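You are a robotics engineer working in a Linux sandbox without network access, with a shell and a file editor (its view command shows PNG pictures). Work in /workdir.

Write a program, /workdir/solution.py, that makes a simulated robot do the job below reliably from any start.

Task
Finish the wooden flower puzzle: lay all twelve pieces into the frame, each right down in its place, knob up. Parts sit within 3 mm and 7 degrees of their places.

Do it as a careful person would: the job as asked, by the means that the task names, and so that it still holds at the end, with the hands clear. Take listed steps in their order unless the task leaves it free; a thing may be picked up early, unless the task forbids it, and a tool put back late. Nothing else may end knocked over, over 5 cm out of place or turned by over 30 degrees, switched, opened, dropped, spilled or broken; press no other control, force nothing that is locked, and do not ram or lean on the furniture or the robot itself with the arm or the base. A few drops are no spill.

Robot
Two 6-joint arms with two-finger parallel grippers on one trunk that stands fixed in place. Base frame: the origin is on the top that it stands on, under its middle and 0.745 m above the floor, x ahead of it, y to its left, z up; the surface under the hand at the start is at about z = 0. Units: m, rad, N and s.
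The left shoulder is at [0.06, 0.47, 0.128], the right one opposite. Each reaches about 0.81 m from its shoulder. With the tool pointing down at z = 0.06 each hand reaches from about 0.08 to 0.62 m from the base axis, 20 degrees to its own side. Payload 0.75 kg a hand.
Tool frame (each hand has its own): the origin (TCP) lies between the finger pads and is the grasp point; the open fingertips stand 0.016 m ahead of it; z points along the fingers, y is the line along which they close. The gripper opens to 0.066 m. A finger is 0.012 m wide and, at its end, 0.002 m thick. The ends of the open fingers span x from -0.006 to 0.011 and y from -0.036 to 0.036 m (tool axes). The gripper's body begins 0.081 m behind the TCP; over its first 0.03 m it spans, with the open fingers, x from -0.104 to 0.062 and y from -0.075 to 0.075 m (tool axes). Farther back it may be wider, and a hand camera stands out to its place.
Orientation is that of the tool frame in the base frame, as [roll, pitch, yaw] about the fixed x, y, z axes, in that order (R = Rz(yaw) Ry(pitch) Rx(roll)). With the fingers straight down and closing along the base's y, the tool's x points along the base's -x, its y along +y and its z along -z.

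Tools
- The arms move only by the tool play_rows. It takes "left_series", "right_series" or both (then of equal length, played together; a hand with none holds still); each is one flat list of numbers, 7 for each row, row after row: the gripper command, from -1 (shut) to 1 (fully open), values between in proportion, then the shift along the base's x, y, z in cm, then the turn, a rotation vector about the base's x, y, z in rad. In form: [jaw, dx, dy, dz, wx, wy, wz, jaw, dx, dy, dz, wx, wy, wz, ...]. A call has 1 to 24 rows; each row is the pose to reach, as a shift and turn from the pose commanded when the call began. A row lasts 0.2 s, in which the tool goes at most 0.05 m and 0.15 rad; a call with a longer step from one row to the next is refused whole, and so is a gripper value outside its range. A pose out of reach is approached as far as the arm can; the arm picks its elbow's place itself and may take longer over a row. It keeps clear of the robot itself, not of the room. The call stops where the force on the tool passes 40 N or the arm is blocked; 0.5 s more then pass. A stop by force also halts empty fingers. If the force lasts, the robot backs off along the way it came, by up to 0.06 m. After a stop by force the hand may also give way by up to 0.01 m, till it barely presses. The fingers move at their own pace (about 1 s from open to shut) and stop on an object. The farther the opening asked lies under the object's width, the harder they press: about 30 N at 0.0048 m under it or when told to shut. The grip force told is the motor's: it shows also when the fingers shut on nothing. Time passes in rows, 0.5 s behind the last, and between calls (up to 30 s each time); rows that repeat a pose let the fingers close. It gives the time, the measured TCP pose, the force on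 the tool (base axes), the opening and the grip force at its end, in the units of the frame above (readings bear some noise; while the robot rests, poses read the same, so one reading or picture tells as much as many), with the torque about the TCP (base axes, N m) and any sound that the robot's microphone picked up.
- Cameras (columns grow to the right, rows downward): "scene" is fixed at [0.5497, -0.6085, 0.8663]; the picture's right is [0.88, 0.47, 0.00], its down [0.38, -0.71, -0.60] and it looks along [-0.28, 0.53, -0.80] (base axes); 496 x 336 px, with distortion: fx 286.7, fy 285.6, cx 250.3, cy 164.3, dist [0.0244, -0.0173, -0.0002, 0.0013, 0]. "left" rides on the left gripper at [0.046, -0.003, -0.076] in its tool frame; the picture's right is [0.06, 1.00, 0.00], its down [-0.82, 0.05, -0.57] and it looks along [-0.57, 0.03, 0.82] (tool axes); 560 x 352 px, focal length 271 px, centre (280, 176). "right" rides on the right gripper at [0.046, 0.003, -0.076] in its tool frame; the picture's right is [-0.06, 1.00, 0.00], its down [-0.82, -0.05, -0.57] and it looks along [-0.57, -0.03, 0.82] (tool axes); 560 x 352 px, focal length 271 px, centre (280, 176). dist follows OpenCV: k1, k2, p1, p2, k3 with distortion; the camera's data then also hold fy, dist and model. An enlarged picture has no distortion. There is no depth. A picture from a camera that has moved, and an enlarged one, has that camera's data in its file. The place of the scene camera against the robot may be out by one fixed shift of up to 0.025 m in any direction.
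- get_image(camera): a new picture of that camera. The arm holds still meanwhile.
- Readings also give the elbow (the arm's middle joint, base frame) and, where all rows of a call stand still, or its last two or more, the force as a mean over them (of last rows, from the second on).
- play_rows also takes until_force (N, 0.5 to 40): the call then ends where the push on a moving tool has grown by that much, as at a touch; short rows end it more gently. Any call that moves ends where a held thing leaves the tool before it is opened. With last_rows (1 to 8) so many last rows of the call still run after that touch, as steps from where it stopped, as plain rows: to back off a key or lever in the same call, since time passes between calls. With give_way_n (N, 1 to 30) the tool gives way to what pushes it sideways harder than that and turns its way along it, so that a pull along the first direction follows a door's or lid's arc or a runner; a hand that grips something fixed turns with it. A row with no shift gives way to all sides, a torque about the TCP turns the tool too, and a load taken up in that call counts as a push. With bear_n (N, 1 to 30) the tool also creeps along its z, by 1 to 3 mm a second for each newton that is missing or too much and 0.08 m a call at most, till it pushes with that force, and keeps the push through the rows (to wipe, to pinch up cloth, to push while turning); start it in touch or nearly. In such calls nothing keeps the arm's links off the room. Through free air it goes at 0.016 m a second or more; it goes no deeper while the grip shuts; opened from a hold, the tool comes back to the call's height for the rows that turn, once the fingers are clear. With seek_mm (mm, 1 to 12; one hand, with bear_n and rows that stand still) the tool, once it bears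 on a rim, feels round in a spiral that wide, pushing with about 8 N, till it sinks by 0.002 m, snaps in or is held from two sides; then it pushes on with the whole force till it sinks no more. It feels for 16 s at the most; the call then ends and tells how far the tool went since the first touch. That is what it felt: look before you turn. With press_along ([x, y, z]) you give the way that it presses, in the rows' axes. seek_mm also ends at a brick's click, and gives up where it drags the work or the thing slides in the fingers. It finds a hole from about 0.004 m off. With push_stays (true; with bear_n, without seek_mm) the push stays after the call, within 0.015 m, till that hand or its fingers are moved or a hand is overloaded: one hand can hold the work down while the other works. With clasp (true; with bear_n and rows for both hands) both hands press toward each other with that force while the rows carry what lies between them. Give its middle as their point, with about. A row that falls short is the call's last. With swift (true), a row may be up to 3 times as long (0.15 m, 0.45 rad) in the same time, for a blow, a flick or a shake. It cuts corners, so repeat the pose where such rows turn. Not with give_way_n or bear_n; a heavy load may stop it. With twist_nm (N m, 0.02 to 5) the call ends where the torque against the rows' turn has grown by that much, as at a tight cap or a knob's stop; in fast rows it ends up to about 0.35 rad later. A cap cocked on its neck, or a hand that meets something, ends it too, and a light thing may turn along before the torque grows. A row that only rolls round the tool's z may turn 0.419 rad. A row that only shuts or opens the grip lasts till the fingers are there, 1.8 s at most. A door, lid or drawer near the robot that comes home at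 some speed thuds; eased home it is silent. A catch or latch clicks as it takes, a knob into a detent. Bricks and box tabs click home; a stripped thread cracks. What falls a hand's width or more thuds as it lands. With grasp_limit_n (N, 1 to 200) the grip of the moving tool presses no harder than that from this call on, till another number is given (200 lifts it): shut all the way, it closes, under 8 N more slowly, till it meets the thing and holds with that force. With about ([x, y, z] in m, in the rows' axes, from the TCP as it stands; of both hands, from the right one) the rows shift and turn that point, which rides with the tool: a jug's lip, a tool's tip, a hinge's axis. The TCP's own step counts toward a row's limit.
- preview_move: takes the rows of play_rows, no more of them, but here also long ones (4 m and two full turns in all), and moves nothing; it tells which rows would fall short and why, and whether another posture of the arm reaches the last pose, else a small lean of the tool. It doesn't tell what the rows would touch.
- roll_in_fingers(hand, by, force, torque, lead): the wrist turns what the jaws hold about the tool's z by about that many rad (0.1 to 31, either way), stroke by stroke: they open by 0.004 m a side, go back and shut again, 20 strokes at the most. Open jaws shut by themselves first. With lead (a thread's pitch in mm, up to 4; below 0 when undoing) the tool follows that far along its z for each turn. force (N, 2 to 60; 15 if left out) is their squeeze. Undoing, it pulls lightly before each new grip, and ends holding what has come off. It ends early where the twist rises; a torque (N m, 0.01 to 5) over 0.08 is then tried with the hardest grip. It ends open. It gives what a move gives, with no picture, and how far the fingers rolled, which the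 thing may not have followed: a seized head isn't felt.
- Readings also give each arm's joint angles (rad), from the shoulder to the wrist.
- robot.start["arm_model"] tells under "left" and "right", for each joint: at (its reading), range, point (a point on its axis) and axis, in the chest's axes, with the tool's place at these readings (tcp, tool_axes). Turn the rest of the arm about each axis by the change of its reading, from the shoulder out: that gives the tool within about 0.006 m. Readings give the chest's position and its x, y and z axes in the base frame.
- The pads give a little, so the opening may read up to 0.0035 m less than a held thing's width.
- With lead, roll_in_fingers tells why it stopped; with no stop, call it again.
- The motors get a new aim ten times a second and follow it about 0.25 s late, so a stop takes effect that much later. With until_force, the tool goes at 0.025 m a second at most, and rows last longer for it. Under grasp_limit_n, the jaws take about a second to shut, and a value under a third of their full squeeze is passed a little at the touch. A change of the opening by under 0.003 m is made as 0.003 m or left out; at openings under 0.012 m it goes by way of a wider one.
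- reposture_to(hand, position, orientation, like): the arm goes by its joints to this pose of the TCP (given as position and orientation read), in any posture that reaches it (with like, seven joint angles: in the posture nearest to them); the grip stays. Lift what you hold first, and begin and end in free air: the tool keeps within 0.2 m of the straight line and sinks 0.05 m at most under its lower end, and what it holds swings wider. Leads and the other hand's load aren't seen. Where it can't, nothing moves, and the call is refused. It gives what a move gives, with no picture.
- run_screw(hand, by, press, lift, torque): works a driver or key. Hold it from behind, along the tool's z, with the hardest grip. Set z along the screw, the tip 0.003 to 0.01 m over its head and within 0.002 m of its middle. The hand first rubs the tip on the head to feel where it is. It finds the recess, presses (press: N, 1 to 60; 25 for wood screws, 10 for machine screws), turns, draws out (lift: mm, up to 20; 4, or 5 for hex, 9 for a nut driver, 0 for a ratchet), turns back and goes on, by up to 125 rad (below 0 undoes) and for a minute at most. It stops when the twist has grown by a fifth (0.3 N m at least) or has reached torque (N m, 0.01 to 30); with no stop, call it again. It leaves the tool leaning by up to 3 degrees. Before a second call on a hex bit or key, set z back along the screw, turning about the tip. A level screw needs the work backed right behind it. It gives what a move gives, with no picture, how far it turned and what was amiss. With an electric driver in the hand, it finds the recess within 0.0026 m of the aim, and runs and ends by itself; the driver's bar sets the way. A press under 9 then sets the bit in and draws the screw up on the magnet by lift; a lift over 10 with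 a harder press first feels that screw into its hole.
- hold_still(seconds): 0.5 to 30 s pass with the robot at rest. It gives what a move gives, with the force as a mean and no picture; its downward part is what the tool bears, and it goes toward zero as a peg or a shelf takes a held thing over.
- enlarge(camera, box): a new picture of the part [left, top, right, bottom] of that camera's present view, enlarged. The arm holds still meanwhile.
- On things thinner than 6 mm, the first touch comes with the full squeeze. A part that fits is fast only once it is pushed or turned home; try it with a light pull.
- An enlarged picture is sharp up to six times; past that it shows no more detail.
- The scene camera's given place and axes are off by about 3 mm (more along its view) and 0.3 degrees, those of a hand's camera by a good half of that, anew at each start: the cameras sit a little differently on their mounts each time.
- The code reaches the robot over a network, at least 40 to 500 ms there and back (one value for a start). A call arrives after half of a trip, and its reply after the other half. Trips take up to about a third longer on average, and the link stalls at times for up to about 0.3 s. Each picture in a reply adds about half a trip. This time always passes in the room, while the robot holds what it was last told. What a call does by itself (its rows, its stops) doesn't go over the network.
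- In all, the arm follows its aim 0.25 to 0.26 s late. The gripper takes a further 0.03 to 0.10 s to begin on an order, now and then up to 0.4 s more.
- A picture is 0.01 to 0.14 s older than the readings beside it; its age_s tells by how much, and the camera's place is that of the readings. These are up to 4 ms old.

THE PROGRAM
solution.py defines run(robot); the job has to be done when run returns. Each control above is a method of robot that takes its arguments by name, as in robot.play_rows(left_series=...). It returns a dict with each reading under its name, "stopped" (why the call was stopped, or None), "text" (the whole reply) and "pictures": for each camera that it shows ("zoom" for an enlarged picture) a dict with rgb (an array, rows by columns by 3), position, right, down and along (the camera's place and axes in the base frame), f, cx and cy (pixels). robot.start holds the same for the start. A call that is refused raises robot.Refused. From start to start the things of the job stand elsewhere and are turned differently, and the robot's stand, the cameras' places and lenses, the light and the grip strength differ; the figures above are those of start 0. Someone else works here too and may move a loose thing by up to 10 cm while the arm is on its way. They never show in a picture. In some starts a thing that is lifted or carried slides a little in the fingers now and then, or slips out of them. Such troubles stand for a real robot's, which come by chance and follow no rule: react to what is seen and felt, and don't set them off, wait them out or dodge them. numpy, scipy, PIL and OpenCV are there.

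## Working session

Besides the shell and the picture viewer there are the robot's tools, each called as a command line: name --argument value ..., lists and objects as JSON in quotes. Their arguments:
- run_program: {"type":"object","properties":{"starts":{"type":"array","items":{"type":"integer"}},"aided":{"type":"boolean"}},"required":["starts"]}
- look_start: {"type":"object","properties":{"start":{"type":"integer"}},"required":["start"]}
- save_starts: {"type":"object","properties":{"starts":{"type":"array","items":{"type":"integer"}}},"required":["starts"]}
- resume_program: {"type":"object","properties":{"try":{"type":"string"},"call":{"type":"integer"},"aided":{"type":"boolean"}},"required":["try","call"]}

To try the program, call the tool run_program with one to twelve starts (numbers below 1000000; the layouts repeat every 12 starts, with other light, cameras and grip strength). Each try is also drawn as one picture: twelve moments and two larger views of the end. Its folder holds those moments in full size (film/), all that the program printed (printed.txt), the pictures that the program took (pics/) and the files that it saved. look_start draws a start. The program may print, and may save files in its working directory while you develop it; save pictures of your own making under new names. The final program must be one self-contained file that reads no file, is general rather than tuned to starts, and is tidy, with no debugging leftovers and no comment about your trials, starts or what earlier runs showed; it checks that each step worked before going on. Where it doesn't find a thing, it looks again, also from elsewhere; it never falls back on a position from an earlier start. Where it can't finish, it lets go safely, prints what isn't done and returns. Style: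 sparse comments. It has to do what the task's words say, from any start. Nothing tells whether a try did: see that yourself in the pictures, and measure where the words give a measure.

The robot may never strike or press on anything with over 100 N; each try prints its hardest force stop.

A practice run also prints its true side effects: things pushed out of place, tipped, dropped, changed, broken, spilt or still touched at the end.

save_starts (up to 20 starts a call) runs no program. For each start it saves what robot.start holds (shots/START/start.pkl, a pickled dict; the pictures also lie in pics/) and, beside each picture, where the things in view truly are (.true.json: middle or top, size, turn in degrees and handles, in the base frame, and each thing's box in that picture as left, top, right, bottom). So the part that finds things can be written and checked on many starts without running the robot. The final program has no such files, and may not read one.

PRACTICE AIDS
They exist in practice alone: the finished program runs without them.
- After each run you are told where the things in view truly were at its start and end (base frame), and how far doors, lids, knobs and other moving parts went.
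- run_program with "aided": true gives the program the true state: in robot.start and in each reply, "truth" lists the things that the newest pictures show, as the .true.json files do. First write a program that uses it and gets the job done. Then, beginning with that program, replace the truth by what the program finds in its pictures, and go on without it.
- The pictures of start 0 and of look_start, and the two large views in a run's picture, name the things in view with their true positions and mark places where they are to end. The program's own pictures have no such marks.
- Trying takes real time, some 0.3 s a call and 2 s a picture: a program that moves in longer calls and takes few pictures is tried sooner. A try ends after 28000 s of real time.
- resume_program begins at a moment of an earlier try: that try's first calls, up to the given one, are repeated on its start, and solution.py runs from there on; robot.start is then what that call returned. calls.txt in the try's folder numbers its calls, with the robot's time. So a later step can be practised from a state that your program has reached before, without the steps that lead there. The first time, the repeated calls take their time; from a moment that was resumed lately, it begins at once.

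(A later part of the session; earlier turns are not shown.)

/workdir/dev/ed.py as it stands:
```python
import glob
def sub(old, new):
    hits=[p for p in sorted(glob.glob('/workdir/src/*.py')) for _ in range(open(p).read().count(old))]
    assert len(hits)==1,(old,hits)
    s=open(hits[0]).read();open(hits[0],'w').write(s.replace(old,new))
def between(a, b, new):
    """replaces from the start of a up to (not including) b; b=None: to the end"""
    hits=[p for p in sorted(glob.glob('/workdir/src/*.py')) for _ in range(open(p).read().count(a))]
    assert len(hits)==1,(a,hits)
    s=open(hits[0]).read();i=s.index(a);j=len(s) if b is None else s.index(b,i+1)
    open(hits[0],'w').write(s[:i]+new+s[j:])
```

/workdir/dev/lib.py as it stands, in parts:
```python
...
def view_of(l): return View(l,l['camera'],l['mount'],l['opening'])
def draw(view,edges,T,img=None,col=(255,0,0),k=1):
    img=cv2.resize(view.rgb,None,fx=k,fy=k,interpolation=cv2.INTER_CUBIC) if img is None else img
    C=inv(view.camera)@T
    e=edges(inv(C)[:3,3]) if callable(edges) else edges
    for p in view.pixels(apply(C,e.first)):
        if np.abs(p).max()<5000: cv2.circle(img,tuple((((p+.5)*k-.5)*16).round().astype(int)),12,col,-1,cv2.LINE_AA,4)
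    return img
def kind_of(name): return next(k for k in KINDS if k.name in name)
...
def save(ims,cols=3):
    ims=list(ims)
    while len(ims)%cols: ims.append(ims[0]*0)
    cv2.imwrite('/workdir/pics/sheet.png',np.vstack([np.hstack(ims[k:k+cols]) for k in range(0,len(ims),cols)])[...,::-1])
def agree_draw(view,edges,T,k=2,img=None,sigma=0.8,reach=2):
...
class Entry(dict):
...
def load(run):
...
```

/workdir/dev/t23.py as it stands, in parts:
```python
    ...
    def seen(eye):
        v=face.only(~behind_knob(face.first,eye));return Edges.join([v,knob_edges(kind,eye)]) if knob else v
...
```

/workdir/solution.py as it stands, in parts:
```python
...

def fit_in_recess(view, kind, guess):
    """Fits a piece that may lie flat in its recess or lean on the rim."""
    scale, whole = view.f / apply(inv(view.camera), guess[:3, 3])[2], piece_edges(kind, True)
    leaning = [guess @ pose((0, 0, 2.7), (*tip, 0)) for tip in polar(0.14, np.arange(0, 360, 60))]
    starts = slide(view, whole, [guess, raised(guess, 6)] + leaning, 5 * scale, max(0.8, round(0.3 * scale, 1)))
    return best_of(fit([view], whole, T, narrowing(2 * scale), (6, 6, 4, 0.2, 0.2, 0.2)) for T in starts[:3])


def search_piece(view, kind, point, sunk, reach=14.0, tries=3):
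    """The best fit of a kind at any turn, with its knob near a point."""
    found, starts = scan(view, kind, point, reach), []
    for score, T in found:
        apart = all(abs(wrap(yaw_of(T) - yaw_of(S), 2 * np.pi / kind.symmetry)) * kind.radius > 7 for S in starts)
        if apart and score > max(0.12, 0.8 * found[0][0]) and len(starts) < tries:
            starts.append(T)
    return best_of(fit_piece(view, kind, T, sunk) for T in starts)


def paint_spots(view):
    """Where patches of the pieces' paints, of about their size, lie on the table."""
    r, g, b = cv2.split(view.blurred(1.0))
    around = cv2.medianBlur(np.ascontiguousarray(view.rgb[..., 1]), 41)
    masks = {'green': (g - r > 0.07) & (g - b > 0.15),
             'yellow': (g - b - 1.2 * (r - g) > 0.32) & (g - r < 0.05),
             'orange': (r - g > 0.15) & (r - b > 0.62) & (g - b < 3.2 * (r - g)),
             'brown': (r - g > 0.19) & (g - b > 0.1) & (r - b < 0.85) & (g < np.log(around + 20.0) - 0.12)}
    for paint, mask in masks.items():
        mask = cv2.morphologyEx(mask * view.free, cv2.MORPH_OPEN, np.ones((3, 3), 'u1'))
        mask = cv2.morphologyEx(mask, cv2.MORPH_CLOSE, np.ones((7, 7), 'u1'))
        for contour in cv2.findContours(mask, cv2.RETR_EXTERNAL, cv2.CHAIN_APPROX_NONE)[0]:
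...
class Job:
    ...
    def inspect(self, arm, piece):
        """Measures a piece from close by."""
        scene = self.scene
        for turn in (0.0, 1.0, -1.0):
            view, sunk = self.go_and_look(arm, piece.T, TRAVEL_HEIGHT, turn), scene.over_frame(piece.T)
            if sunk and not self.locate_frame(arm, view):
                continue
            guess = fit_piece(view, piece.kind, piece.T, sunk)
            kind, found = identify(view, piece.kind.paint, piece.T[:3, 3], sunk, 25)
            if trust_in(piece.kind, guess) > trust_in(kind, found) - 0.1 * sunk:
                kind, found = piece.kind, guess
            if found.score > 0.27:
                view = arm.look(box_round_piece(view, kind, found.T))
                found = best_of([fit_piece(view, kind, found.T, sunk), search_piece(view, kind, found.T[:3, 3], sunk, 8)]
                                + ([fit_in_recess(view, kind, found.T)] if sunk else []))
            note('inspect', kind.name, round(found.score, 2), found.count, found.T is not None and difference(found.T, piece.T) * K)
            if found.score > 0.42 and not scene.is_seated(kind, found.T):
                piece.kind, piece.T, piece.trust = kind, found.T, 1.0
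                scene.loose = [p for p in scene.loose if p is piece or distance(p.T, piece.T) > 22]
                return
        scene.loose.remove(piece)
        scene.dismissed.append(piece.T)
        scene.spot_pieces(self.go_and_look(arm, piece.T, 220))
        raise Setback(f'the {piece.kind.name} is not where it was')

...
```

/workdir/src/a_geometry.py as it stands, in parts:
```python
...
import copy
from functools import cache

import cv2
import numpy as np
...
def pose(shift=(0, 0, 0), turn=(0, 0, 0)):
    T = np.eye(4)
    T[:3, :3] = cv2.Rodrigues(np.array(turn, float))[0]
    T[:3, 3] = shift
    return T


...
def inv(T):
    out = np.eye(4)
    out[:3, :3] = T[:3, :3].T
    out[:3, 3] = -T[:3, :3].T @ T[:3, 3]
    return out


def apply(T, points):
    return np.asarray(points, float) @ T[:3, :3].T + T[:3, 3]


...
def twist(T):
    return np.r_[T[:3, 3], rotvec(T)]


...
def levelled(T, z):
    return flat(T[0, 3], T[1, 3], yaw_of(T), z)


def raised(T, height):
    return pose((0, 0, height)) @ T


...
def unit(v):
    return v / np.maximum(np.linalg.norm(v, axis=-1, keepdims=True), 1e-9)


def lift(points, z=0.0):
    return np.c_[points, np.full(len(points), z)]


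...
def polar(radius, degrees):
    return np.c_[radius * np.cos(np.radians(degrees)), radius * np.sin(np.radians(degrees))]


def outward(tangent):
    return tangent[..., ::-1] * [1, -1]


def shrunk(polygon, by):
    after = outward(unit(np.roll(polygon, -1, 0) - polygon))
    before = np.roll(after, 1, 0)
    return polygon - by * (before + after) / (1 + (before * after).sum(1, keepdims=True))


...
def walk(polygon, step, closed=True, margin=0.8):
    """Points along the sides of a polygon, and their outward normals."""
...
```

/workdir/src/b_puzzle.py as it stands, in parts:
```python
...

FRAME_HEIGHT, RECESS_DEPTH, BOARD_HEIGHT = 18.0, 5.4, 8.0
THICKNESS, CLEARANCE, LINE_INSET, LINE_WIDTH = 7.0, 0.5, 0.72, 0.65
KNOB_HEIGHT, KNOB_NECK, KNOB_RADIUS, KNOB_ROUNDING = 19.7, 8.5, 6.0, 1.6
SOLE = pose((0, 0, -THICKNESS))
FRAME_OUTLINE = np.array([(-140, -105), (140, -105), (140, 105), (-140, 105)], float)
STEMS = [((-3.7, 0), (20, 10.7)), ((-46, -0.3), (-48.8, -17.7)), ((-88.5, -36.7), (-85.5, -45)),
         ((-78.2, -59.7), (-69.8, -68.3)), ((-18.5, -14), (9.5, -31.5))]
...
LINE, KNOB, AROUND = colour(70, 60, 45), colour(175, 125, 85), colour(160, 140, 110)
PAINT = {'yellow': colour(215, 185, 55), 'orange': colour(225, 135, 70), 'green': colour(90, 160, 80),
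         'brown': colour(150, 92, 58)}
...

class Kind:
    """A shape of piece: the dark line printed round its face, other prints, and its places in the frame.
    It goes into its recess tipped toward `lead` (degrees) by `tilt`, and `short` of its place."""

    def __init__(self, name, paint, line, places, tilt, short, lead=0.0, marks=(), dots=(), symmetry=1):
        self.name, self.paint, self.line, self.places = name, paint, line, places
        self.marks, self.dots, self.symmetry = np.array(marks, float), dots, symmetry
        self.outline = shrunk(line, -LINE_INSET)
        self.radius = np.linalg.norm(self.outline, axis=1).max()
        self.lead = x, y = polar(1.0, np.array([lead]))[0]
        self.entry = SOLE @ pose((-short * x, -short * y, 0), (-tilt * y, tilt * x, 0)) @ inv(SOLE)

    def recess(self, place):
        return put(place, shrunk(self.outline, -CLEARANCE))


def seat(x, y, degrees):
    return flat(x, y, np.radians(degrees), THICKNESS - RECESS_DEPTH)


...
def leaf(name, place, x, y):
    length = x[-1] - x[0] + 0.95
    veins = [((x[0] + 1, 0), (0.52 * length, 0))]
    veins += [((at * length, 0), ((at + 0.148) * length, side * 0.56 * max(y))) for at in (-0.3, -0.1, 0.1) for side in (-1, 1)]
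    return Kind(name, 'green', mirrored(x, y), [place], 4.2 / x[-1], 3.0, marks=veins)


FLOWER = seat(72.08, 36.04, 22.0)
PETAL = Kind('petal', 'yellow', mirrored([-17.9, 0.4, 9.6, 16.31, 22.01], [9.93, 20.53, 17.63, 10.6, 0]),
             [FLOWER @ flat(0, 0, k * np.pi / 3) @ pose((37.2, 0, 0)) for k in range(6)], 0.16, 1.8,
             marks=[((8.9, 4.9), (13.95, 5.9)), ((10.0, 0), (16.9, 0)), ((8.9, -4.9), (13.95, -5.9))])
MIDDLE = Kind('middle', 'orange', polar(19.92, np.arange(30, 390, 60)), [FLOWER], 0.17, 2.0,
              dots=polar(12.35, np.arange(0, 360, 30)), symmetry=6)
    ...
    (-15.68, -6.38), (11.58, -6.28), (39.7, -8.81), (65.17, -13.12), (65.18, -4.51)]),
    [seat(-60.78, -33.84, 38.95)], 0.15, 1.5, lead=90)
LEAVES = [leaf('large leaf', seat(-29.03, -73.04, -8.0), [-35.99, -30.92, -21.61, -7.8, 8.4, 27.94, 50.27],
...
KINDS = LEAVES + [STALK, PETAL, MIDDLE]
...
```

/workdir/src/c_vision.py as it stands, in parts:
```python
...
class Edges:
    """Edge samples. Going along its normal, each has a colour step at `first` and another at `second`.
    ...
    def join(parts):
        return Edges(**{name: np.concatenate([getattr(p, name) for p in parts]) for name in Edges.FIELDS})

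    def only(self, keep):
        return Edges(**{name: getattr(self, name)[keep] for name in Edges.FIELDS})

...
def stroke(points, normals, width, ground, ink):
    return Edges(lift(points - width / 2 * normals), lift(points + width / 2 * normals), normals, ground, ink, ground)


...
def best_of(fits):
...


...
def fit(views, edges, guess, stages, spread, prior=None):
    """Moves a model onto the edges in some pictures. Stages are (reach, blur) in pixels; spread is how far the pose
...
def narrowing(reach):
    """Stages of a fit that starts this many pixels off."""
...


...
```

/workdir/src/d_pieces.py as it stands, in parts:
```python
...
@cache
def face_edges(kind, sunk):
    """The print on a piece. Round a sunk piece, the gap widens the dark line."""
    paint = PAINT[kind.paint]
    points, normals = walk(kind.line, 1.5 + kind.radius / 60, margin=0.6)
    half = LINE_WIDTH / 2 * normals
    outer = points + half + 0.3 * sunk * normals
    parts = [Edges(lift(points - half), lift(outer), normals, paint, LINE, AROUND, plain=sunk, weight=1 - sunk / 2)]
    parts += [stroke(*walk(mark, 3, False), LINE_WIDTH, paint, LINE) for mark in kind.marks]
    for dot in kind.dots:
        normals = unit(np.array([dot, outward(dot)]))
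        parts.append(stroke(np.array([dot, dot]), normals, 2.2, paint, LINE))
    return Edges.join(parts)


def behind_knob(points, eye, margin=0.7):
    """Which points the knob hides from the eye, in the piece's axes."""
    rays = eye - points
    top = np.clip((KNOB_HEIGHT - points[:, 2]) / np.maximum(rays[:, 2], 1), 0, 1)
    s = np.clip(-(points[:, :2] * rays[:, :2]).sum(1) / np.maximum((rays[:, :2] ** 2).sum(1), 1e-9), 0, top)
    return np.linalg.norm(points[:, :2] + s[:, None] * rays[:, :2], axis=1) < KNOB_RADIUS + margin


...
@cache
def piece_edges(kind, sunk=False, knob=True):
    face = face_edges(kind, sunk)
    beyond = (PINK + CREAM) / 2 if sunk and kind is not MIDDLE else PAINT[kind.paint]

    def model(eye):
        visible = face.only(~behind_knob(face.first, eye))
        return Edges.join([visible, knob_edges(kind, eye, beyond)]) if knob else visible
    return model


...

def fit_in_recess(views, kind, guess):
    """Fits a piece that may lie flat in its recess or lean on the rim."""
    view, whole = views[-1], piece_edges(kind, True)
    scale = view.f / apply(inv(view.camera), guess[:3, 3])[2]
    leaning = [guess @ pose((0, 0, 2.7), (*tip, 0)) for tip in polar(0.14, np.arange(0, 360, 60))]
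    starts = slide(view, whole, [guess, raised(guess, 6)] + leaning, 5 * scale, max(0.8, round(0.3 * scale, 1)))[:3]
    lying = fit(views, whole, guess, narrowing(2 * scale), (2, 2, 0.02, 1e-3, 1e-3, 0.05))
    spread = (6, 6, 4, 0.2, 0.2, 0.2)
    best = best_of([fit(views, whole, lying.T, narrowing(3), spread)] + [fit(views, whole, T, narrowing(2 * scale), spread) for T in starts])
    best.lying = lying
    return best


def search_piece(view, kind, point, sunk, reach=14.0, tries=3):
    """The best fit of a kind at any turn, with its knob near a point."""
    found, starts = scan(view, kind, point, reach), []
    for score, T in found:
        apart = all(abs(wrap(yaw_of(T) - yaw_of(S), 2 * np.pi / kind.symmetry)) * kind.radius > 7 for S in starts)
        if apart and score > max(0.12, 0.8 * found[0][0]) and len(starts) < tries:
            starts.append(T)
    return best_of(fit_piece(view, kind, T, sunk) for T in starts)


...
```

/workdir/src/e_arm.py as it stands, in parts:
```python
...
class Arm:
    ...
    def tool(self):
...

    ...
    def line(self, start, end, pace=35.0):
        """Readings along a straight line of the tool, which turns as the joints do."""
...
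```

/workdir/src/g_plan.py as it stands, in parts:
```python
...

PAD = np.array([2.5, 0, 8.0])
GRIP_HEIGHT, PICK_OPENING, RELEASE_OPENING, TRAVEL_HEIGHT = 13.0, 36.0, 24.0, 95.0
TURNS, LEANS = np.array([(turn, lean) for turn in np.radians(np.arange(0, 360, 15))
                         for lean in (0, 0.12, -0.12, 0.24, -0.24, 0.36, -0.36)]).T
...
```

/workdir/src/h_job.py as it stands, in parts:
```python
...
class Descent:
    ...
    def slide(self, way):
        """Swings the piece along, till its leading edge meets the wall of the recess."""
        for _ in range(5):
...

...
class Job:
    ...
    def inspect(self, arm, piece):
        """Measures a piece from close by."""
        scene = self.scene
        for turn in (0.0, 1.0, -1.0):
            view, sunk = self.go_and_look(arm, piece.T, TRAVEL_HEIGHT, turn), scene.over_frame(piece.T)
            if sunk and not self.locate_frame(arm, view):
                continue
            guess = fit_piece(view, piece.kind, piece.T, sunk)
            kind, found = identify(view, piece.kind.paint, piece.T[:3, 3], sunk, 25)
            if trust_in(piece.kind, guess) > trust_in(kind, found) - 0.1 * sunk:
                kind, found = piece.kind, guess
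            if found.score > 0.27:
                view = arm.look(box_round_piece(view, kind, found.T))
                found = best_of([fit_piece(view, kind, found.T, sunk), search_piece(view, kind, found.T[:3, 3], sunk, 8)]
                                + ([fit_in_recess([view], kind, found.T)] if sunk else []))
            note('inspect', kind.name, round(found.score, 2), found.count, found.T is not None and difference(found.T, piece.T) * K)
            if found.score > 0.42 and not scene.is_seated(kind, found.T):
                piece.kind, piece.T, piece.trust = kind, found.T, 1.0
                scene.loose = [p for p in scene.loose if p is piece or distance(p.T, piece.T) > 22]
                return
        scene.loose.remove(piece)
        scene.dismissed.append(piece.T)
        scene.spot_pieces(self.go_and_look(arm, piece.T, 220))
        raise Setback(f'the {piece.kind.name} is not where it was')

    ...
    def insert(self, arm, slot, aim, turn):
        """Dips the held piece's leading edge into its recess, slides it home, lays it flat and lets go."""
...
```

View /workdir/pics/sheet.png

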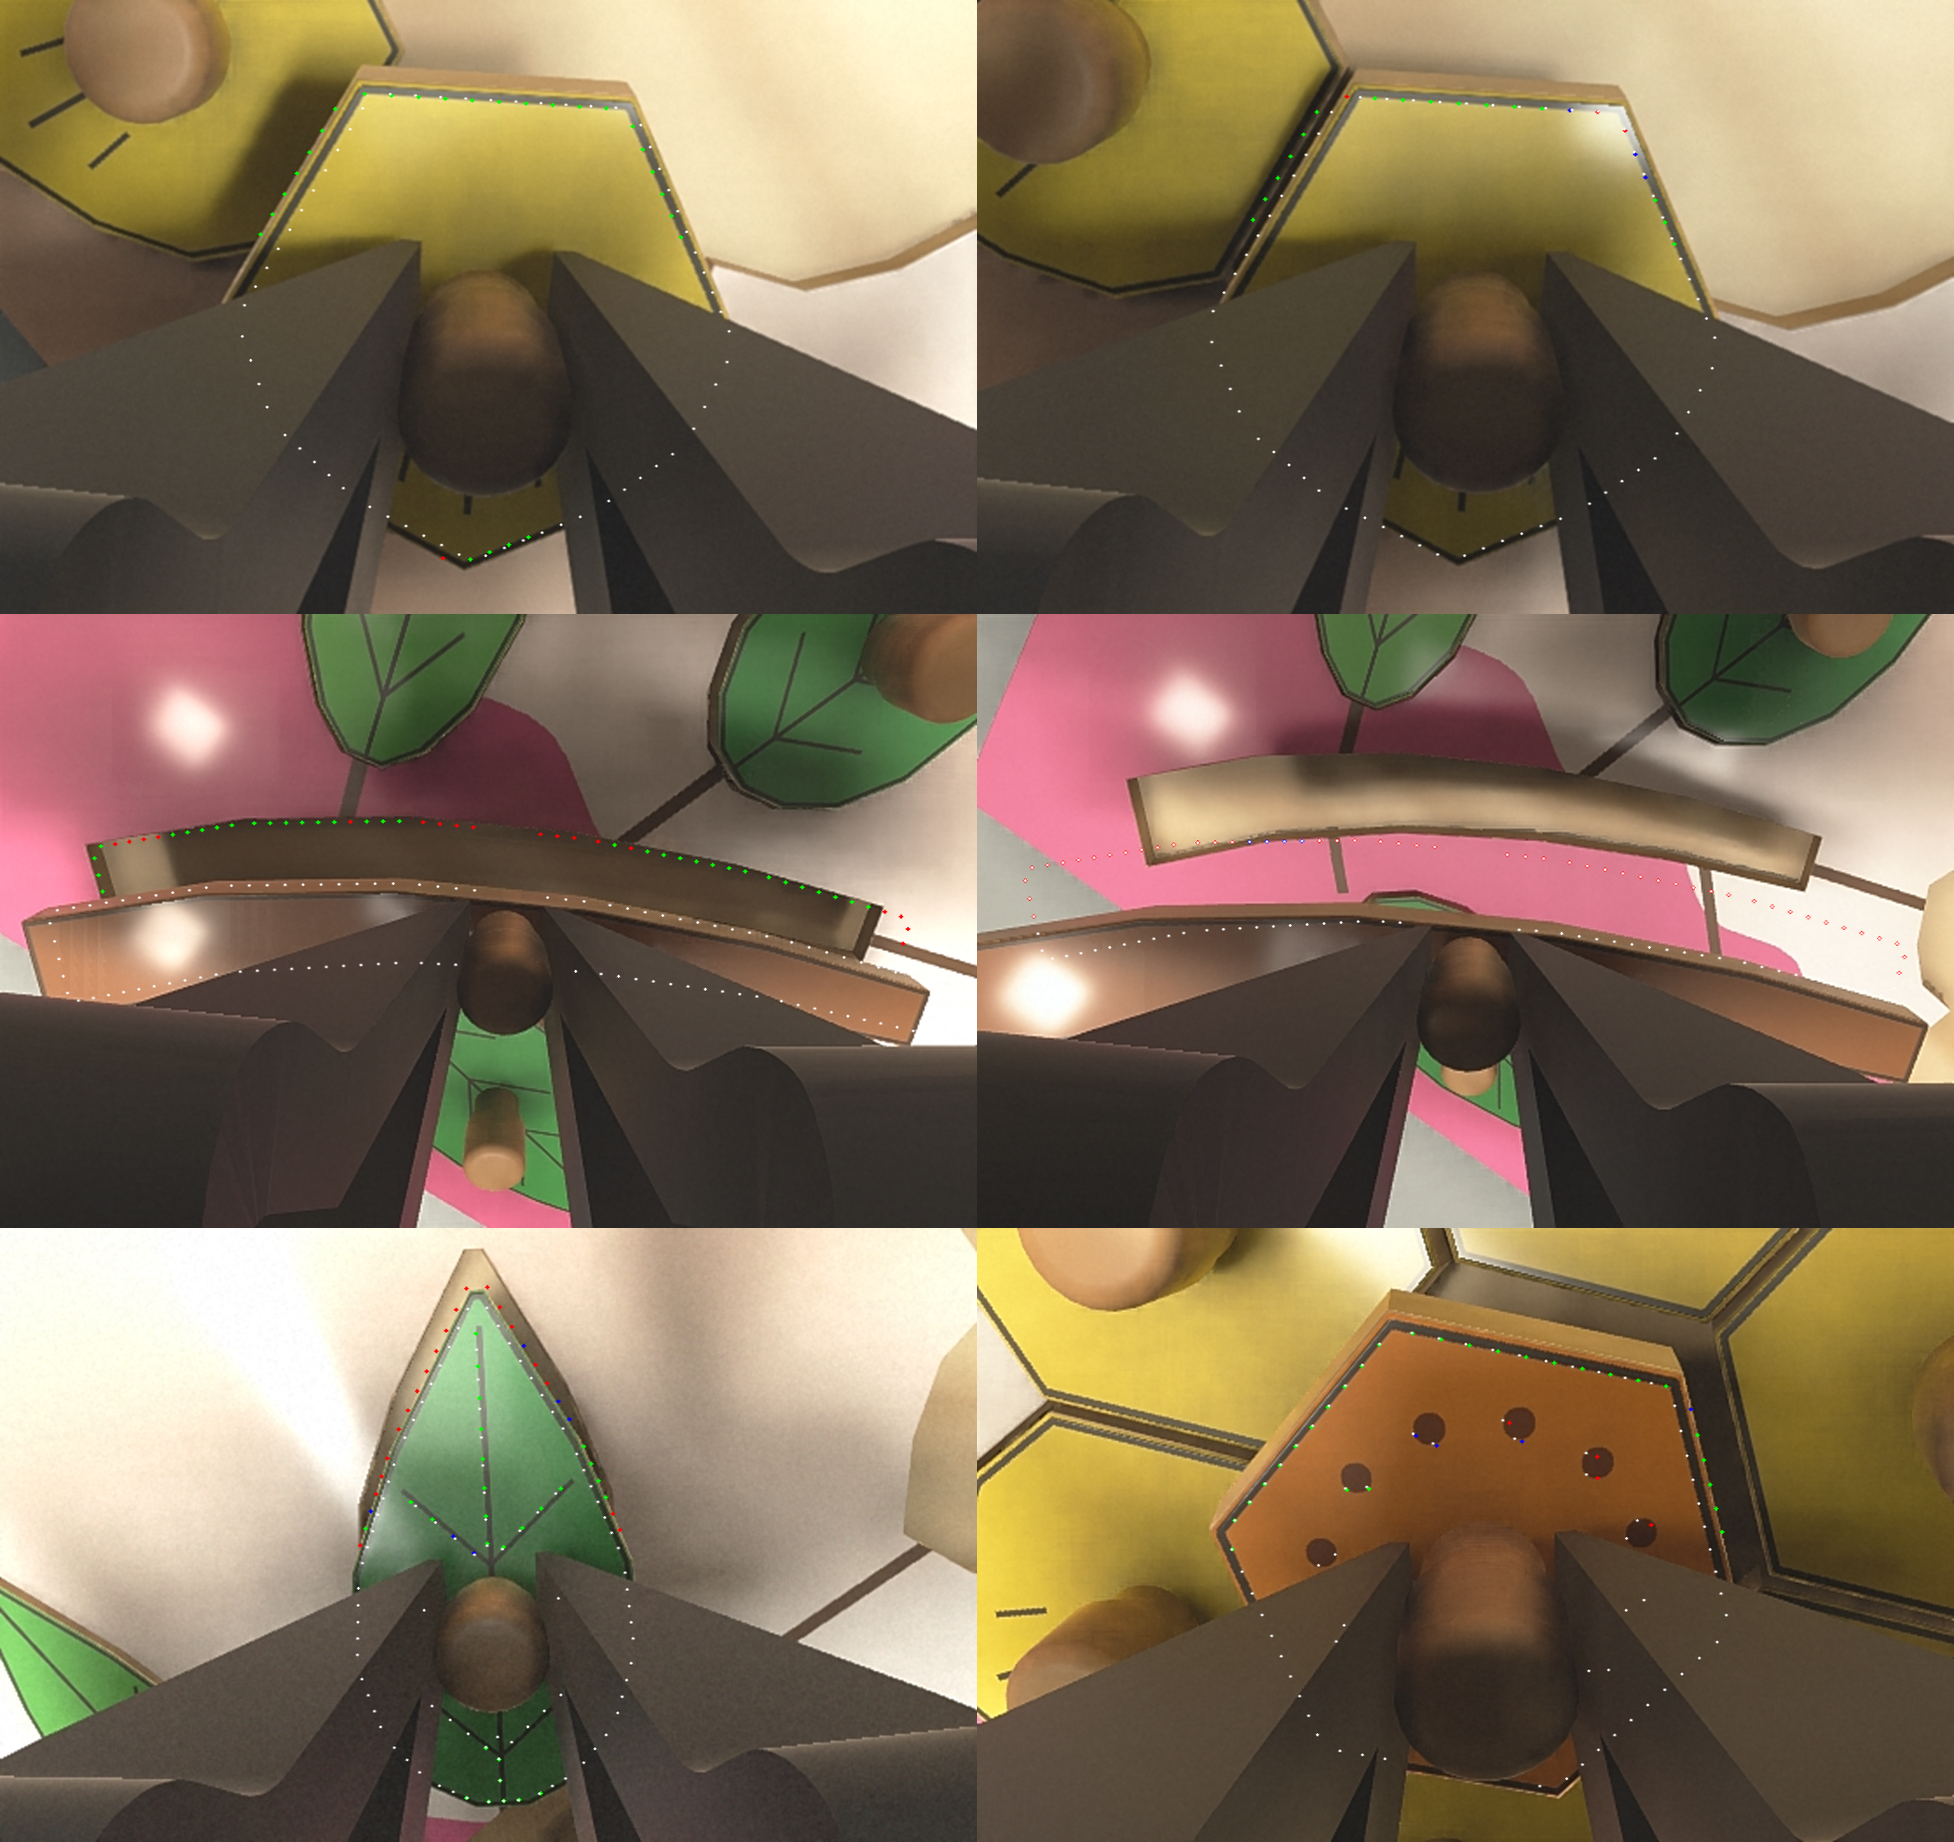

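```bash
cd /workdir; cat > dev/mkheld.py <<'EOF'
import sys;sys.path.insert(0,'dev')
from lib import *
out=[]
for run in sorted(glob.glob('runs/'+sys.argv[1])):
    L=load(run);seen={}
    for i,l in enumerate(L[:-1]):
        if l['tag']!='measure_held': continue
        first=L[i-1]['tag']=='pick'
        if first: seen[l['load']]=seen.get(l['load'],0)+1
        if 'leaf' in l['load'] and seen.get(l['load'],0)>4: continue
        out.append((run[5:],i,first,dict(l,truth=None),L[i+1]['held']))
    del L
pickle.dump(out,open(sys.argv[2],'wb'));print(len(out))
EOF
python dev/mkheld.py '025_*' dev/held.pkl
cat > dev/evheld.py <<'EOF'
import sys;sys.path.insert(0,'dev')
from lib import *
D=pickle.load(open('dev/held.pkl','rb'))
def model(kind,plain,w):
    paint = PAINT[kind.paint]
    points, normals = walk(kind.line, 1.5 + kind.radius / 60, margin=0.6)
    half = LINE_WIDTH / 2 * normals
    parts = [Edges(lift(points - half), lift(points+half), normals, paint, LINE, AROUND, plain=plain, weight=w)]
    parts += [stroke(*walk(mark, 3, False), LINE_WIDTH, paint, LINE) for mark in kind.marks]
    for dot in kind.dots:
        normals = unit(np.array([dot, outward(dot)]))
        parts.append(stroke(np.array([dot, dot]), normals, 2.2, paint, LINE))
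    face=Edges.join(parts)
    return lambda eye: face.only(~behind_knob(face.first, eye))
def run(view,face,T,multi):
    stages, spread = narrowing(3 * view.f / 105), (3, 3, 3, 0.06, 0.06, 0.1)
    fits=[fit([view], face, T, stages, spread)]
    if multi:
        starts=slide(view,face,[T@pose((0,0,z),(0,0,y)) for z in(-2,0,2) for y in(-.04,0,.04)],2.5*view.f/105,round(view.f/500,1))[:3]
        fits+=[fit([view],face,S,narrowing(view.f/105),spread,prior=T) for S in starts]
    return best_of(fits)
V={'A':(False,1,False),'B':(True,1,False),'C':(True,1,True),'D':(False,1,True)}
for name,(plain,w,multi) in V.items():
    M={k:model(k,plain,w) for k in KINDS};R=[];prev=None;t0=time.time()
    for r,i,first,l,_ in D:
        l=Entry(l);kind=kind_of(l['load']);v=view_of(l)
        prior=l['held'] if first or prev is None else prev
        f=run(v,M[kind],l['tool']@prior,multi);new=inv(l['tool'])@f.T
        ch=twist(inv(prior)@new)*K
        R.append((first,f.score,abs(ch[2]),np.hypot(*ch[3:5]),np.hypot(*ch[:2])))
        if (abs(ch[2])>3 or np.hypot(*ch[3:5])>70 or (not first and (abs(ch[2])>1.5 or np.hypot(*ch[3:5])>45))): print(' ',name,r,i,first,kind.name,round(f.score,2),f.count,ch.round(1))
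        prev=new
    R=np.array(R)
    for fl in (1,0):
        x=R[R[:,0]==fl];print(name,'first' if fl else 'later',len(x),'score',np.percentile(x[:,1],[1,10,50]),'dz',np.percentile(x[:,2],[50,90,99]),'tilt',np.percentile(x[:,3],[50,90,99]),'xy',np.percentile(x[:,4],[50,90,99]),round(time.time()-t0))
EOF
python dev/evheld.py
```

```text
250
  A 025_start10 81 False stalk 0.57 32 [ -0.7  -2.1   1.2 -25.3 -51.3   8.4]
  A 025_start10 257 True petal 0.91 27 [  0.   -0.5   2.1 -48.4  61.4 -11. ]
  A 025_start2 29 True large leaf 0.49 55 [  0.7  -1.2  -3.6  11.8 -10.8 -17.7]
  A 025_start2 165 False middle 0.38 33 [ 0.4 -2.5  4.4 35.6  4.5 -3.6]
  A 025_start3 864 True petal 0.64 29 [-1.2 -1.5  5.1  4.1 96.   2. ]
  A 025_start3 866 False petal 0.49 22 [-1.3 -0.6  4.   7.  32.8  0.3]
  A 025_start3 869 False petal 0.67 29 [   0.5    1.2   -2.    40.4  -51.8 -147.4]
  A 025_start4 1256 False broad leaf 0.5 41 [-0.1 -0.4 -0.  -3.6 74.5  6.6]
  A 025_start4 1269 False broad leaf 0.49 42 [-0.1 -0.4  0.1 -6.7 70.1 11.5]
  A 025_start4 1282 False broad leaf 0.48 39 [-0.  -0.3  0.   6.3 63.  11. ]
  A 025_start4 1295 False broad leaf 0.44 39 [-0.1 -0.3 -0.2 -0.3 59.   6.6]
  A 025_start9 255 False broad leaf 0.39 52 [   1.2    0.     5.2   -6.3 -101.2    1.2]
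  A 025_start9 258 False broad leaf 0.59 56 [-1.7 -0.  -5.  16.4 98.7 -2.4]
  A 025_start9 260 False broad leaf 0.35 58 [  1.2  -0.4   2.8   3.4 -12.7 -17.2]
  A 025_start9 263 False broad leaf 0.5 53 [ -0.7   0.4  -2.6   1.8 -53.9   7.9]
A first 106 score [0.4  0.48 0.7 ] dz [0.5  1.42 3.52] tilt [17.91 40.4  77.28] xy [0.93 1.93 2.46] 11
A later 144 score [0.15 0.47 0.68] dz [0.07 0.74 4.73] tilt [ 5.55 26.93 89.1 ] xy [0.03 0.45 1.97] 11
  B 025_start10 70 False small leaf 0.12 31 [-3.3 -0.4 -1.5  3.  14.1 -8.4]
  B 025_start2 29 True large leaf 0.43 55 [  0.9  -1.3  -3.8   2.2 -13.6 -14.2]
  B 025_start3 866 False petal 0.53 29 [ -1.3  -0.9   5.1   9.3 100.2   4.1]
  B 025_start3 869 False petal 0.67 29 [   0.8    1.6   -2.5   51.  -113.9 -150.5]
  B 025_start5 249 False broad leaf 0.48 47 [  0.2   0.2  -1.1  49.8 -19.7  -3.7]
B first 106 score [0.15 0.45 0.65] dz [0.39 1.3  2.77] tilt [13.9  39.69 60.8 ] xy [0.99 1.92 3.61] 12
B later 144 score [0.05 0.44 0.62] dz [0.05 0.25 2.05] tilt [ 3.78 13.16 80.38] xy [0.02 0.19 1.7 ] 12
  C 025_start10 81 False stalk 0.45 32 [ -1.4  -0.1  -1.5  10.9 -23.5  22.2]
  C 025_start2 29 True large leaf 0.43 55 [  0.9  -1.3  -3.7   4.3 -14.1 -13.8]
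  C 025_start3 869 False petal 0.67 29 [  -0.7    0.7    2.6   52.7  -16.4 -150.3]
  C 025_start5 249 False broad leaf 0.48 47 [  0.2   0.2  -1.1  52.  -19.4  -3.5]
  C 025_start9 260 False broad leaf 0.47 56 [  0.1   0.2   1.4  -7.2 -45.4   6.9]
C first 106 score [0.29 0.45 0.65] dz [0.39 1.23 2.8 ] tilt [14.01 38.58 61.9 ] xy [0.99 1.91 2.38] 25
C later 144 score [0.42 0.45 0.63] dz [0.05 0.3  1.46] tilt [ 4.22 11.96 51.22] xy [0.02 0.15 1.22] 25
  D 025_start10 79 True stalk 0.41 32 [  2.2  -1.1   2.6 -90.4  12.1  -5.4]
  D 025_start10 81 False stalk 0.58 32 [ -0.8   0.3   0.3  39.  -28.   17. ]
  D 025_start10 257 True petal 0.92 27 [  0.   -0.5   2.1 -48.3  61.5 -10.9]
  D 025_start2 29 True large leaf 0.49 55 [  0.7  -1.2  -3.6  12.2 -11.5 -17.3]
  D 025_start3 869 False petal 0.78 29 [  -0.6    0.7    2.6   62.7  -12.3 -148. ]
  D 025_start4 1256 False broad leaf 0.49 40 [-0.1 -0.4 -0.  -5.8 70.3  5.5]
  D 025_start4 1269 False broad leaf 0.49 42 [-0.1 -0.4  0.1 -4.1 72.2 11.7]
  D 025_start4 1282 False broad leaf 0.48 39 [-0.1 -0.3  0.1 -0.7 57.7  5.7]
  D 025_start4 1295 False broad leaf 0.46 39 [-0.1 -0.4  0.3 -3.9 55.9  3.4]
  D 025_start5 249 False broad leaf 0.51 46 [ -0.    0.1  -0.5  45.  -15.2   0.1]
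  D 025_start9 263 False broad leaf 0.51 53 [  0.5   0.    0.1   6.8 -61.1 -13.5]
D first 106 score [0.43 0.49 0.71] dz [0.47 1.41 2.69] tilt [17.05 37.75 77.28] xy [0.94 1.87 2.46] 23
D later 144 score [0.44 0.49 0.69] dz [0.07 0.44 1.24] tilt [ 5.27 19.47 67.67] xy [0.03 0.39 0.84] 23
```

```bash
cd /workdir; python - <<'EOF'
import pickle,collections
D=pickle.load(open('dev/checks.pkl','rb'))
print(collections.Counter((t['name'],t['centre'][2],tuple(t['foot_top_z']),t['tilt']) for *_,t in D).most_common(14))
EOF
grep -h STOP runs/025_start3/notes.txt | cut -c680-900 | head -1; grep -n "out of reach" -r runs/025_start3/calls.txt | head -3
```

```text
[(('yellow petal piece', 0.027, (0.013, 0.04), 0), 172), (('brown stalk piece', 0.027, (0.013, 0.04), 0), 25), (('small leaf piece', 0.027, (0.013, 0.04), 0), 15), (('large leaf piece', 0.027, (0.013, 0.04), 0), 14), (('broad leaf piece', 0.027, (0.013, 0.04), 0), 13), (('orange middle piece', 0.027, (0.013, 0.04), 0), 13), (('long leaf piece', 0.027, (0.013, 0.04), 0), 12), (('yellow petal piece', 0.03, (0.011, 0.049), 11), 7), (('brown stalk piece', 0.032, (0.018, 0.045), 0), 4), (('brown stalk piece', 0.03, (0.012, 0.048), 25), 3), (('brown stalk piece', 0.029, (0.011, 0.048), 11), 2), (('yellow petal piece', 0.031, (0.012, 0.049), 12), 2)]
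d as far as the arm can: row 2 (row 2:
```

```bash
cd /workdir; python - <<'EOF'
import sys;sys.path.insert(0,'dev')
from ed import *
sub("from functools import cache\n","from functools import cache\nfrom itertools import product\n")
sub("FRAME_HEIGHT, RECESS_DEPTH, BOARD_HEIGHT = 18.0, 5.4, 8.0","FRAME_HEIGHT, RECESS_DEPTH, SEAT_HEIGHT, BOARD_HEIGHT = 18.0, 5.4, 2.0, 8.0")
sub("THICKNESS - RECESS_DEPTH)","SEAT_HEIGHT)")
between('class Kind:','    def recess(','''class Kind:
    """A shape of piece: the dark line printed round its face, other prints, and its places in the frame.
    It goes into its recess sloping down by `dip`, toe first, and then slides home by `stride`."""

    def __init__(self, name, paint, line, places, dip, stride, marks=(), dots=(), symmetry=1):
        self.name, self.paint, self.line, self.places = name, paint, line, places
        self.marks, self.dots, self.symmetry = np.array(marks, float), dots, symmetry
        self.outline = shrunk(line, -LINE_INSET)
        self.radius = np.linalg.norm(self.outline, axis=1).max()
        self.lead, self.toe = unit(np.array(stride)), (*self.outline[np.argmax(self.outline @ dip)], -THICKNESS)
        self.entry = SOLE @ pose((-stride[0], -stride[1], 0), (-dip[1], dip[0], 0)) @ inv(SOLE)

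''')
sub("[place], 4.2 / x[-1], 3.0, marks=veins)","[place], (4.2 / x[-1], 0), (3.0, 0), marks=veins)")
sub("for k in range(6)], 0.16, 1.8,","for k in range(6)], (0.16, 0), (1.8, 0),")
sub("[FLOWER], 0.17, 2.0,","[FLOWER], (0.17, 0), (2.0, 0),")
sub("0.15, 1.5, lead=90)","(-0.045, -0.12), (-1.6, -1.2))")

# piece models
between('@cache\ndef face_edges','def behind_knob','''@cache
def face_edges(kind, sunk, held=False):
    """The print on a piece. Round a sunk piece, the gap widens the dark line."""
    paint = PAINT[kind.paint]
    points, normals = walk(kind.line, 1.5 + kind.radius / 60, margin=0.6)
    half = LINE_WIDTH / 2 * normals
    outer = points + half + 0.3 * sunk * normals
    parts = [Edges(lift(points - half), lift(outer), normals, paint, LINE, AROUND, plain=sunk or held, weight=1 - sunk / 2)]
    parts += [stroke(*walk(mark, 3, False), LINE_WIDTH, paint, LINE) for mark in kind.marks]
    for dot in kind.dots:
        normals = unit(np.array([dot, outward(dot)]))
        parts.append(stroke(np.array([dot, dot]), normals, 2.2, paint, LINE))
    return Edges.join(parts)


''')
sub('''def piece_edges(kind, sunk=False, knob=True):
    face = face_edges(kind, sunk)''','''def piece_edges(kind, sunk=False, knob=True, held=False):
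    face = face_edges(kind, sunk, held)''')
between('def fit_in_recess(','def search_piece(','''def fit_in_recess(view, kind, guess):
    """Fits a piece that may lie flat in its recess or lean on the rim."""
    scale, whole = view.f / apply(inv(view.camera), guess[:3, 3])[2], piece_edges(kind, True)
    leaning = [guess @ pose((0, 0, 2.5), (*tip, 0)) for tip in polar(0.14, np.arange(0, 360, 60))]
    reach, sigma, spread = 5 * scale, max(0.8, round(0.3 * scale, 1)), (6, 6, 4, 0.2, 0.2, 0.2)
    fits = [fit([view], whole, T, narrowing(2 * scale), spread) for T in slide(view, whole, [raised(guess, 5)] + leaning, reach, sigma)[:3]]
    for T in slide(view, whole, [guess], reach, sigma):
        lying = fit([view], whole, levelled(T, guess[2, 3]), narrowing(2 * scale), (2, 2, 0.02, 1e-3, 1e-3, 0.05))
        fits.append(fit([view], whole, lying.T, narrowing(scale), spread))
    return best_of(fits)


def fit_in_fingers(view, kind, guess, tool):
    """Fits a held piece; if it isn't near the guess, also where it may have slipped to."""
    face, scale, spread = piece_edges(kind, knob=False, held=True), view.f / 105, (3, 3, 3, 0.06, 0.06, 0.1)
    grip = pose((0, 0, GRIP_HEIGHT))
    fits = [fit([view], face, guess, narrowing(3 * scale), spread)]
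    for drops, tips, turn, reach in (((-2, 0, 2), (0,), 0.04, 3), ((-9, -6, -3, 0, 3), (-0.15, 0, 0.15), 0.25, 5)):
        guesses = [guess @ grip @ pose((0, 0, drop), tip * guess[:3, :3].T @ tool[:3, 1] + (0, 0, yaw)) @ inv(grip)
                   for drop, tip, yaw in product(drops, tips, np.linspace(-turn, turn, 3 if reach < 4 else 9))]
        starts = slide(view, face, guesses, reach * scale, round(reach * scale / 14, 1))[:reach]
        fits += [fit([view], face, T, narrowing(reach * scale / 3), spread, T if reach > 4 else guess) for T in starts]
        best = best_of(f for f in fits if np.all(np.abs(apply(inv(tool) @ f.T, (0, 0, GRIP_HEIGHT)) - PAD) < (7, 3.5, 13)))
        if best.score > 0.42:
            break
    return best


''')
sub("fit_in_recess([view], kind, found.T)","fit_in_recess(view, kind, found.T)")
sub("PAD = np.array([2.5, 0, 8.0])\nGRIP_HEIGHT, PICK_OPENING, RELEASE_OPENING, TRAVEL_HEIGHT = 13.0, 36.0, 24.0, 95.0\n","PICK_OPENING, RELEASE_OPENING, TRAVEL_HEIGHT = 36.0, 24.0, 95.0\n")
sub("SOLE = pose((0, 0, -THICKNESS))\n","SOLE = pose((0, 0, -THICKNESS))\nPAD, GRIP_HEIGHT = np.array([2.5, 0, 8.0]), 13.0  # where the finger pads take the knob, in tool and in piece axes\n")
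EOF
cat > dev/evheld.py <<'EOF'
import sys;sys.path.insert(0,'dev')
from lib import *
D=pickle.load(open('dev/held.pkl','rb'))
R=[];prev=None;t0=time.time();rng=np.random.default_rng(0);bad=0;n=0
for r,i,first,l,_ in D:
    l=Entry(l);kind=kind_of(l['load']);v=view_of(l)
    prior=l['held'] if first or prev is None else prev
    f=fit_in_fingers(v,kind,l['tool']@prior,l['tool'])
    if f.T is None: print('none',r,i);continue
    new=inv(l['tool'])@f.T
    ch=twist(inv(prior)@new)*K
    R.append((first,f.score,abs(ch[2]),np.hypot(*ch[3:5]),np.hypot(*ch[:2])))
    if (f.score<0.42 or abs(ch[2])>3 or np.hypot(*ch[3:5])>70 or (not first and (abs(ch[2])>1.5 or np.hypot(*ch[3:5])>45))): print(r,i,first,kind.name,round(f.score,2),f.count,ch.round(1))
    prev=new
    if first and len(sys.argv)>1:
        g=pose((0,0,13));dz=rng.uniform(0,8);tip=rng.normal()*.06;yaw=rng.normal()*.1
        wrong=f.T@g@pose((rng.normal(),rng.normal(),dz),tip*f.T[:3,:3].T@l['tool'][:3,1]+(0,0,yaw))@inv(g)
        f2=fit_in_fingers(v,kind,wrong,l['tool']);n+=1
        e=twist(inv(f.T)@f2.T)*K if f2.T is not None else np.ones(6)*99
        if np.abs(e[:3]).max()>1.5 or np.abs(e[3:]).max()>50: bad+=1;print('   slip',r,i,kind.name,np.round([dz,tip,yaw],2),round(f.score,2),round(f2.score,2),e.round(1))
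R=np.array(R);print(bad,n)
for fl in (1,0):
    x=R[R[:,0]==fl];print('first' if fl else 'later',len(x),'score',np.percentile(x[:,1],[1,10,50]),'dz',np.percentile(x[:,2],[50,90,99]),'tilt',np.percentile(x[:,3],[50,90,99]),'xy',np.percentile(x[:,4],[50,90,99]),round(time.time()-t0))
EOF
python dev/evheld.py 1
```

```text
025_start10 79 True stalk 0.28 32 [   1.3   -0.5    3.4 -150.8  -32.6   12.5]
   slip 025_start10 79 stalk [ 0.23  0.08 -0.07] 0.28 0.3 [ 0.6  0.5  1.  82.5 30.7 -2.4]
025_start10 81 False stalk 0.47 31 [ -1.   -0.4  -0.2  82.5 -19.1   8.7]
   slip 025_start10 168 petal [ 6.3  -0.07 -0.  ] 0.9 0.76 [-0.3 -0.1  1.8 64.5  2.5  8.5]
025_start2 29 True large leaf 0.43 55 [  0.9  -1.3  -3.7   4.  -14.3 -13.7]
025_start2 42 True long leaf 0.4 59 [ 1.   0.  -0.6 -0.6  5.2  3.1]
025_start2 44 False long leaf 0.4 59 [  0.1  -0.3   0.5 -10.5   2.    1.3]
   slip 025_start2 77 stalk [ 7.78  0.01 -0.06] 0.48 0.46 [ -0.    0.7   2.5  12.5 -32.4   9.3]
   slip 025_start3 790 petal [ 7.83 -0.08 -0.06] 0.56 0.51 [  -0.8    0.7    3.  -110.1  -10.9  -29.9]
   slip 025_start3 823 petal [ 4.    0.17 -0.05] 0.63 0.45 [ -1.3  -1.9   3.1 -54.7  46.    5.5]
   slip 025_start3 864 petal [ 0.56  0.18 -0.01] 0.69 0.59 [ -0.1   0.1  -2.7  11.9 131.3   3.3]
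025_start3 869 False petal 0.67 29 [  -0.7    0.7    2.6   54.6  -16.8 -150.1]
025_start4 1393 True stalk 0.28 21 [  0.6   1.8  -0.8  -2.7 -11.5   2.4]
   slip 025_start4 1393 stalk [ 3.43  0.04 -0.12] 0.28 0.06 [  -0.2    4.2    3.2   33.7    1.9 -176.9]
   slip 025_start4 1439 stalk [ 7.98 -0.12  0.05] 0.78 0.7 [-0.5 -0.6  2.7 14.5 93.9 23.9]
   slip 025_start4 1554 petal [ 5.17 -0.06  0.12] 0.86 0.85 [ -0.1   0.1   1.2 -56.2 -11.   -5.9]
   slip 025_start5 68 stalk [6.82 0.04 0.02] 0.76 0.77 [  1.1   1.3   5.   28.8 -60.2  13.5]
   slip 025_start5 150 petal [ 7.87  0.07 -0.04] 0.56 0.5 [ -0.6   0.1   2.8 140.7 -50.9  -0. ]
025_start5 246 True broad leaf 0.43 45 [  0.2   0.4   3.4 -68.9 108.5   8.7]
025_start5 249 False broad leaf 0.47 46 [  0.2   0.3  -3.1  60.8 -94.3  -6.2]
025_start9 36 False large leaf 0.42 46 [ 0.  -0.   0.  -1.5 -2.1 -1.9]
   slip 025_start9 281 small leaf [ 5.1   0.08 -0.04] 0.54 0.52 [  0.2  -0.2   0.7 -32.5 -62.9 -19.9]
12 106
first 106 score [0.28 0.45 0.65] dz [0.41 1.26 3.44] tilt [ 13.99  38.86 125.45] xy [0.98 1.9  2.35] 43
later 144 score [0.42 0.45 0.63] dz [0.05 0.29 2.03] tilt [ 3.98 12.63 72.81] xy [0.03 0.18 1.02] 43
```

```bash
cd /workdir; cat > dev/v9.py <<'EOF'
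import sys;sys.path.insert(0,'dev')
from lib import *
D=pickle.load(open('dev/held.pkl','rb'));ims=[]
for a in sys.argv[1:]:
  for r,i,first,l,_ in D:
    if f'{r}:{i}'!=a: continue
    l=Entry(l);kind=kind_of(l['load']);v=view_of(l)
    f=fit_in_fingers(v,kind,l['tool']@l['held'],l['tool'])
    m=piece_edges(kind,knob=False,held=True)
    im=agree_draw(v,m,f.T,k=3)
    im=draw(v,m,l['tool']@l['held'],im,(255,255,255),3)
    print(a,f.score,f.count,v.zoom)
    ims.append(im[300:800])
save(ims,1)
EOF
python dev/v9.py 025_start10:79 025_start4:1393 025_start5:53 025_start4:1439
```

```text
025_start10:79 0.2784981003474859 32 2.0516605166051662
025_start4:1393 0.27577090491370704 21 1.6922509225092253
025_start5:53 0.5808691347018108 37 2.2712177121771218
025_start4:1439 0.7766302426166417 24 2.036531365313653
```

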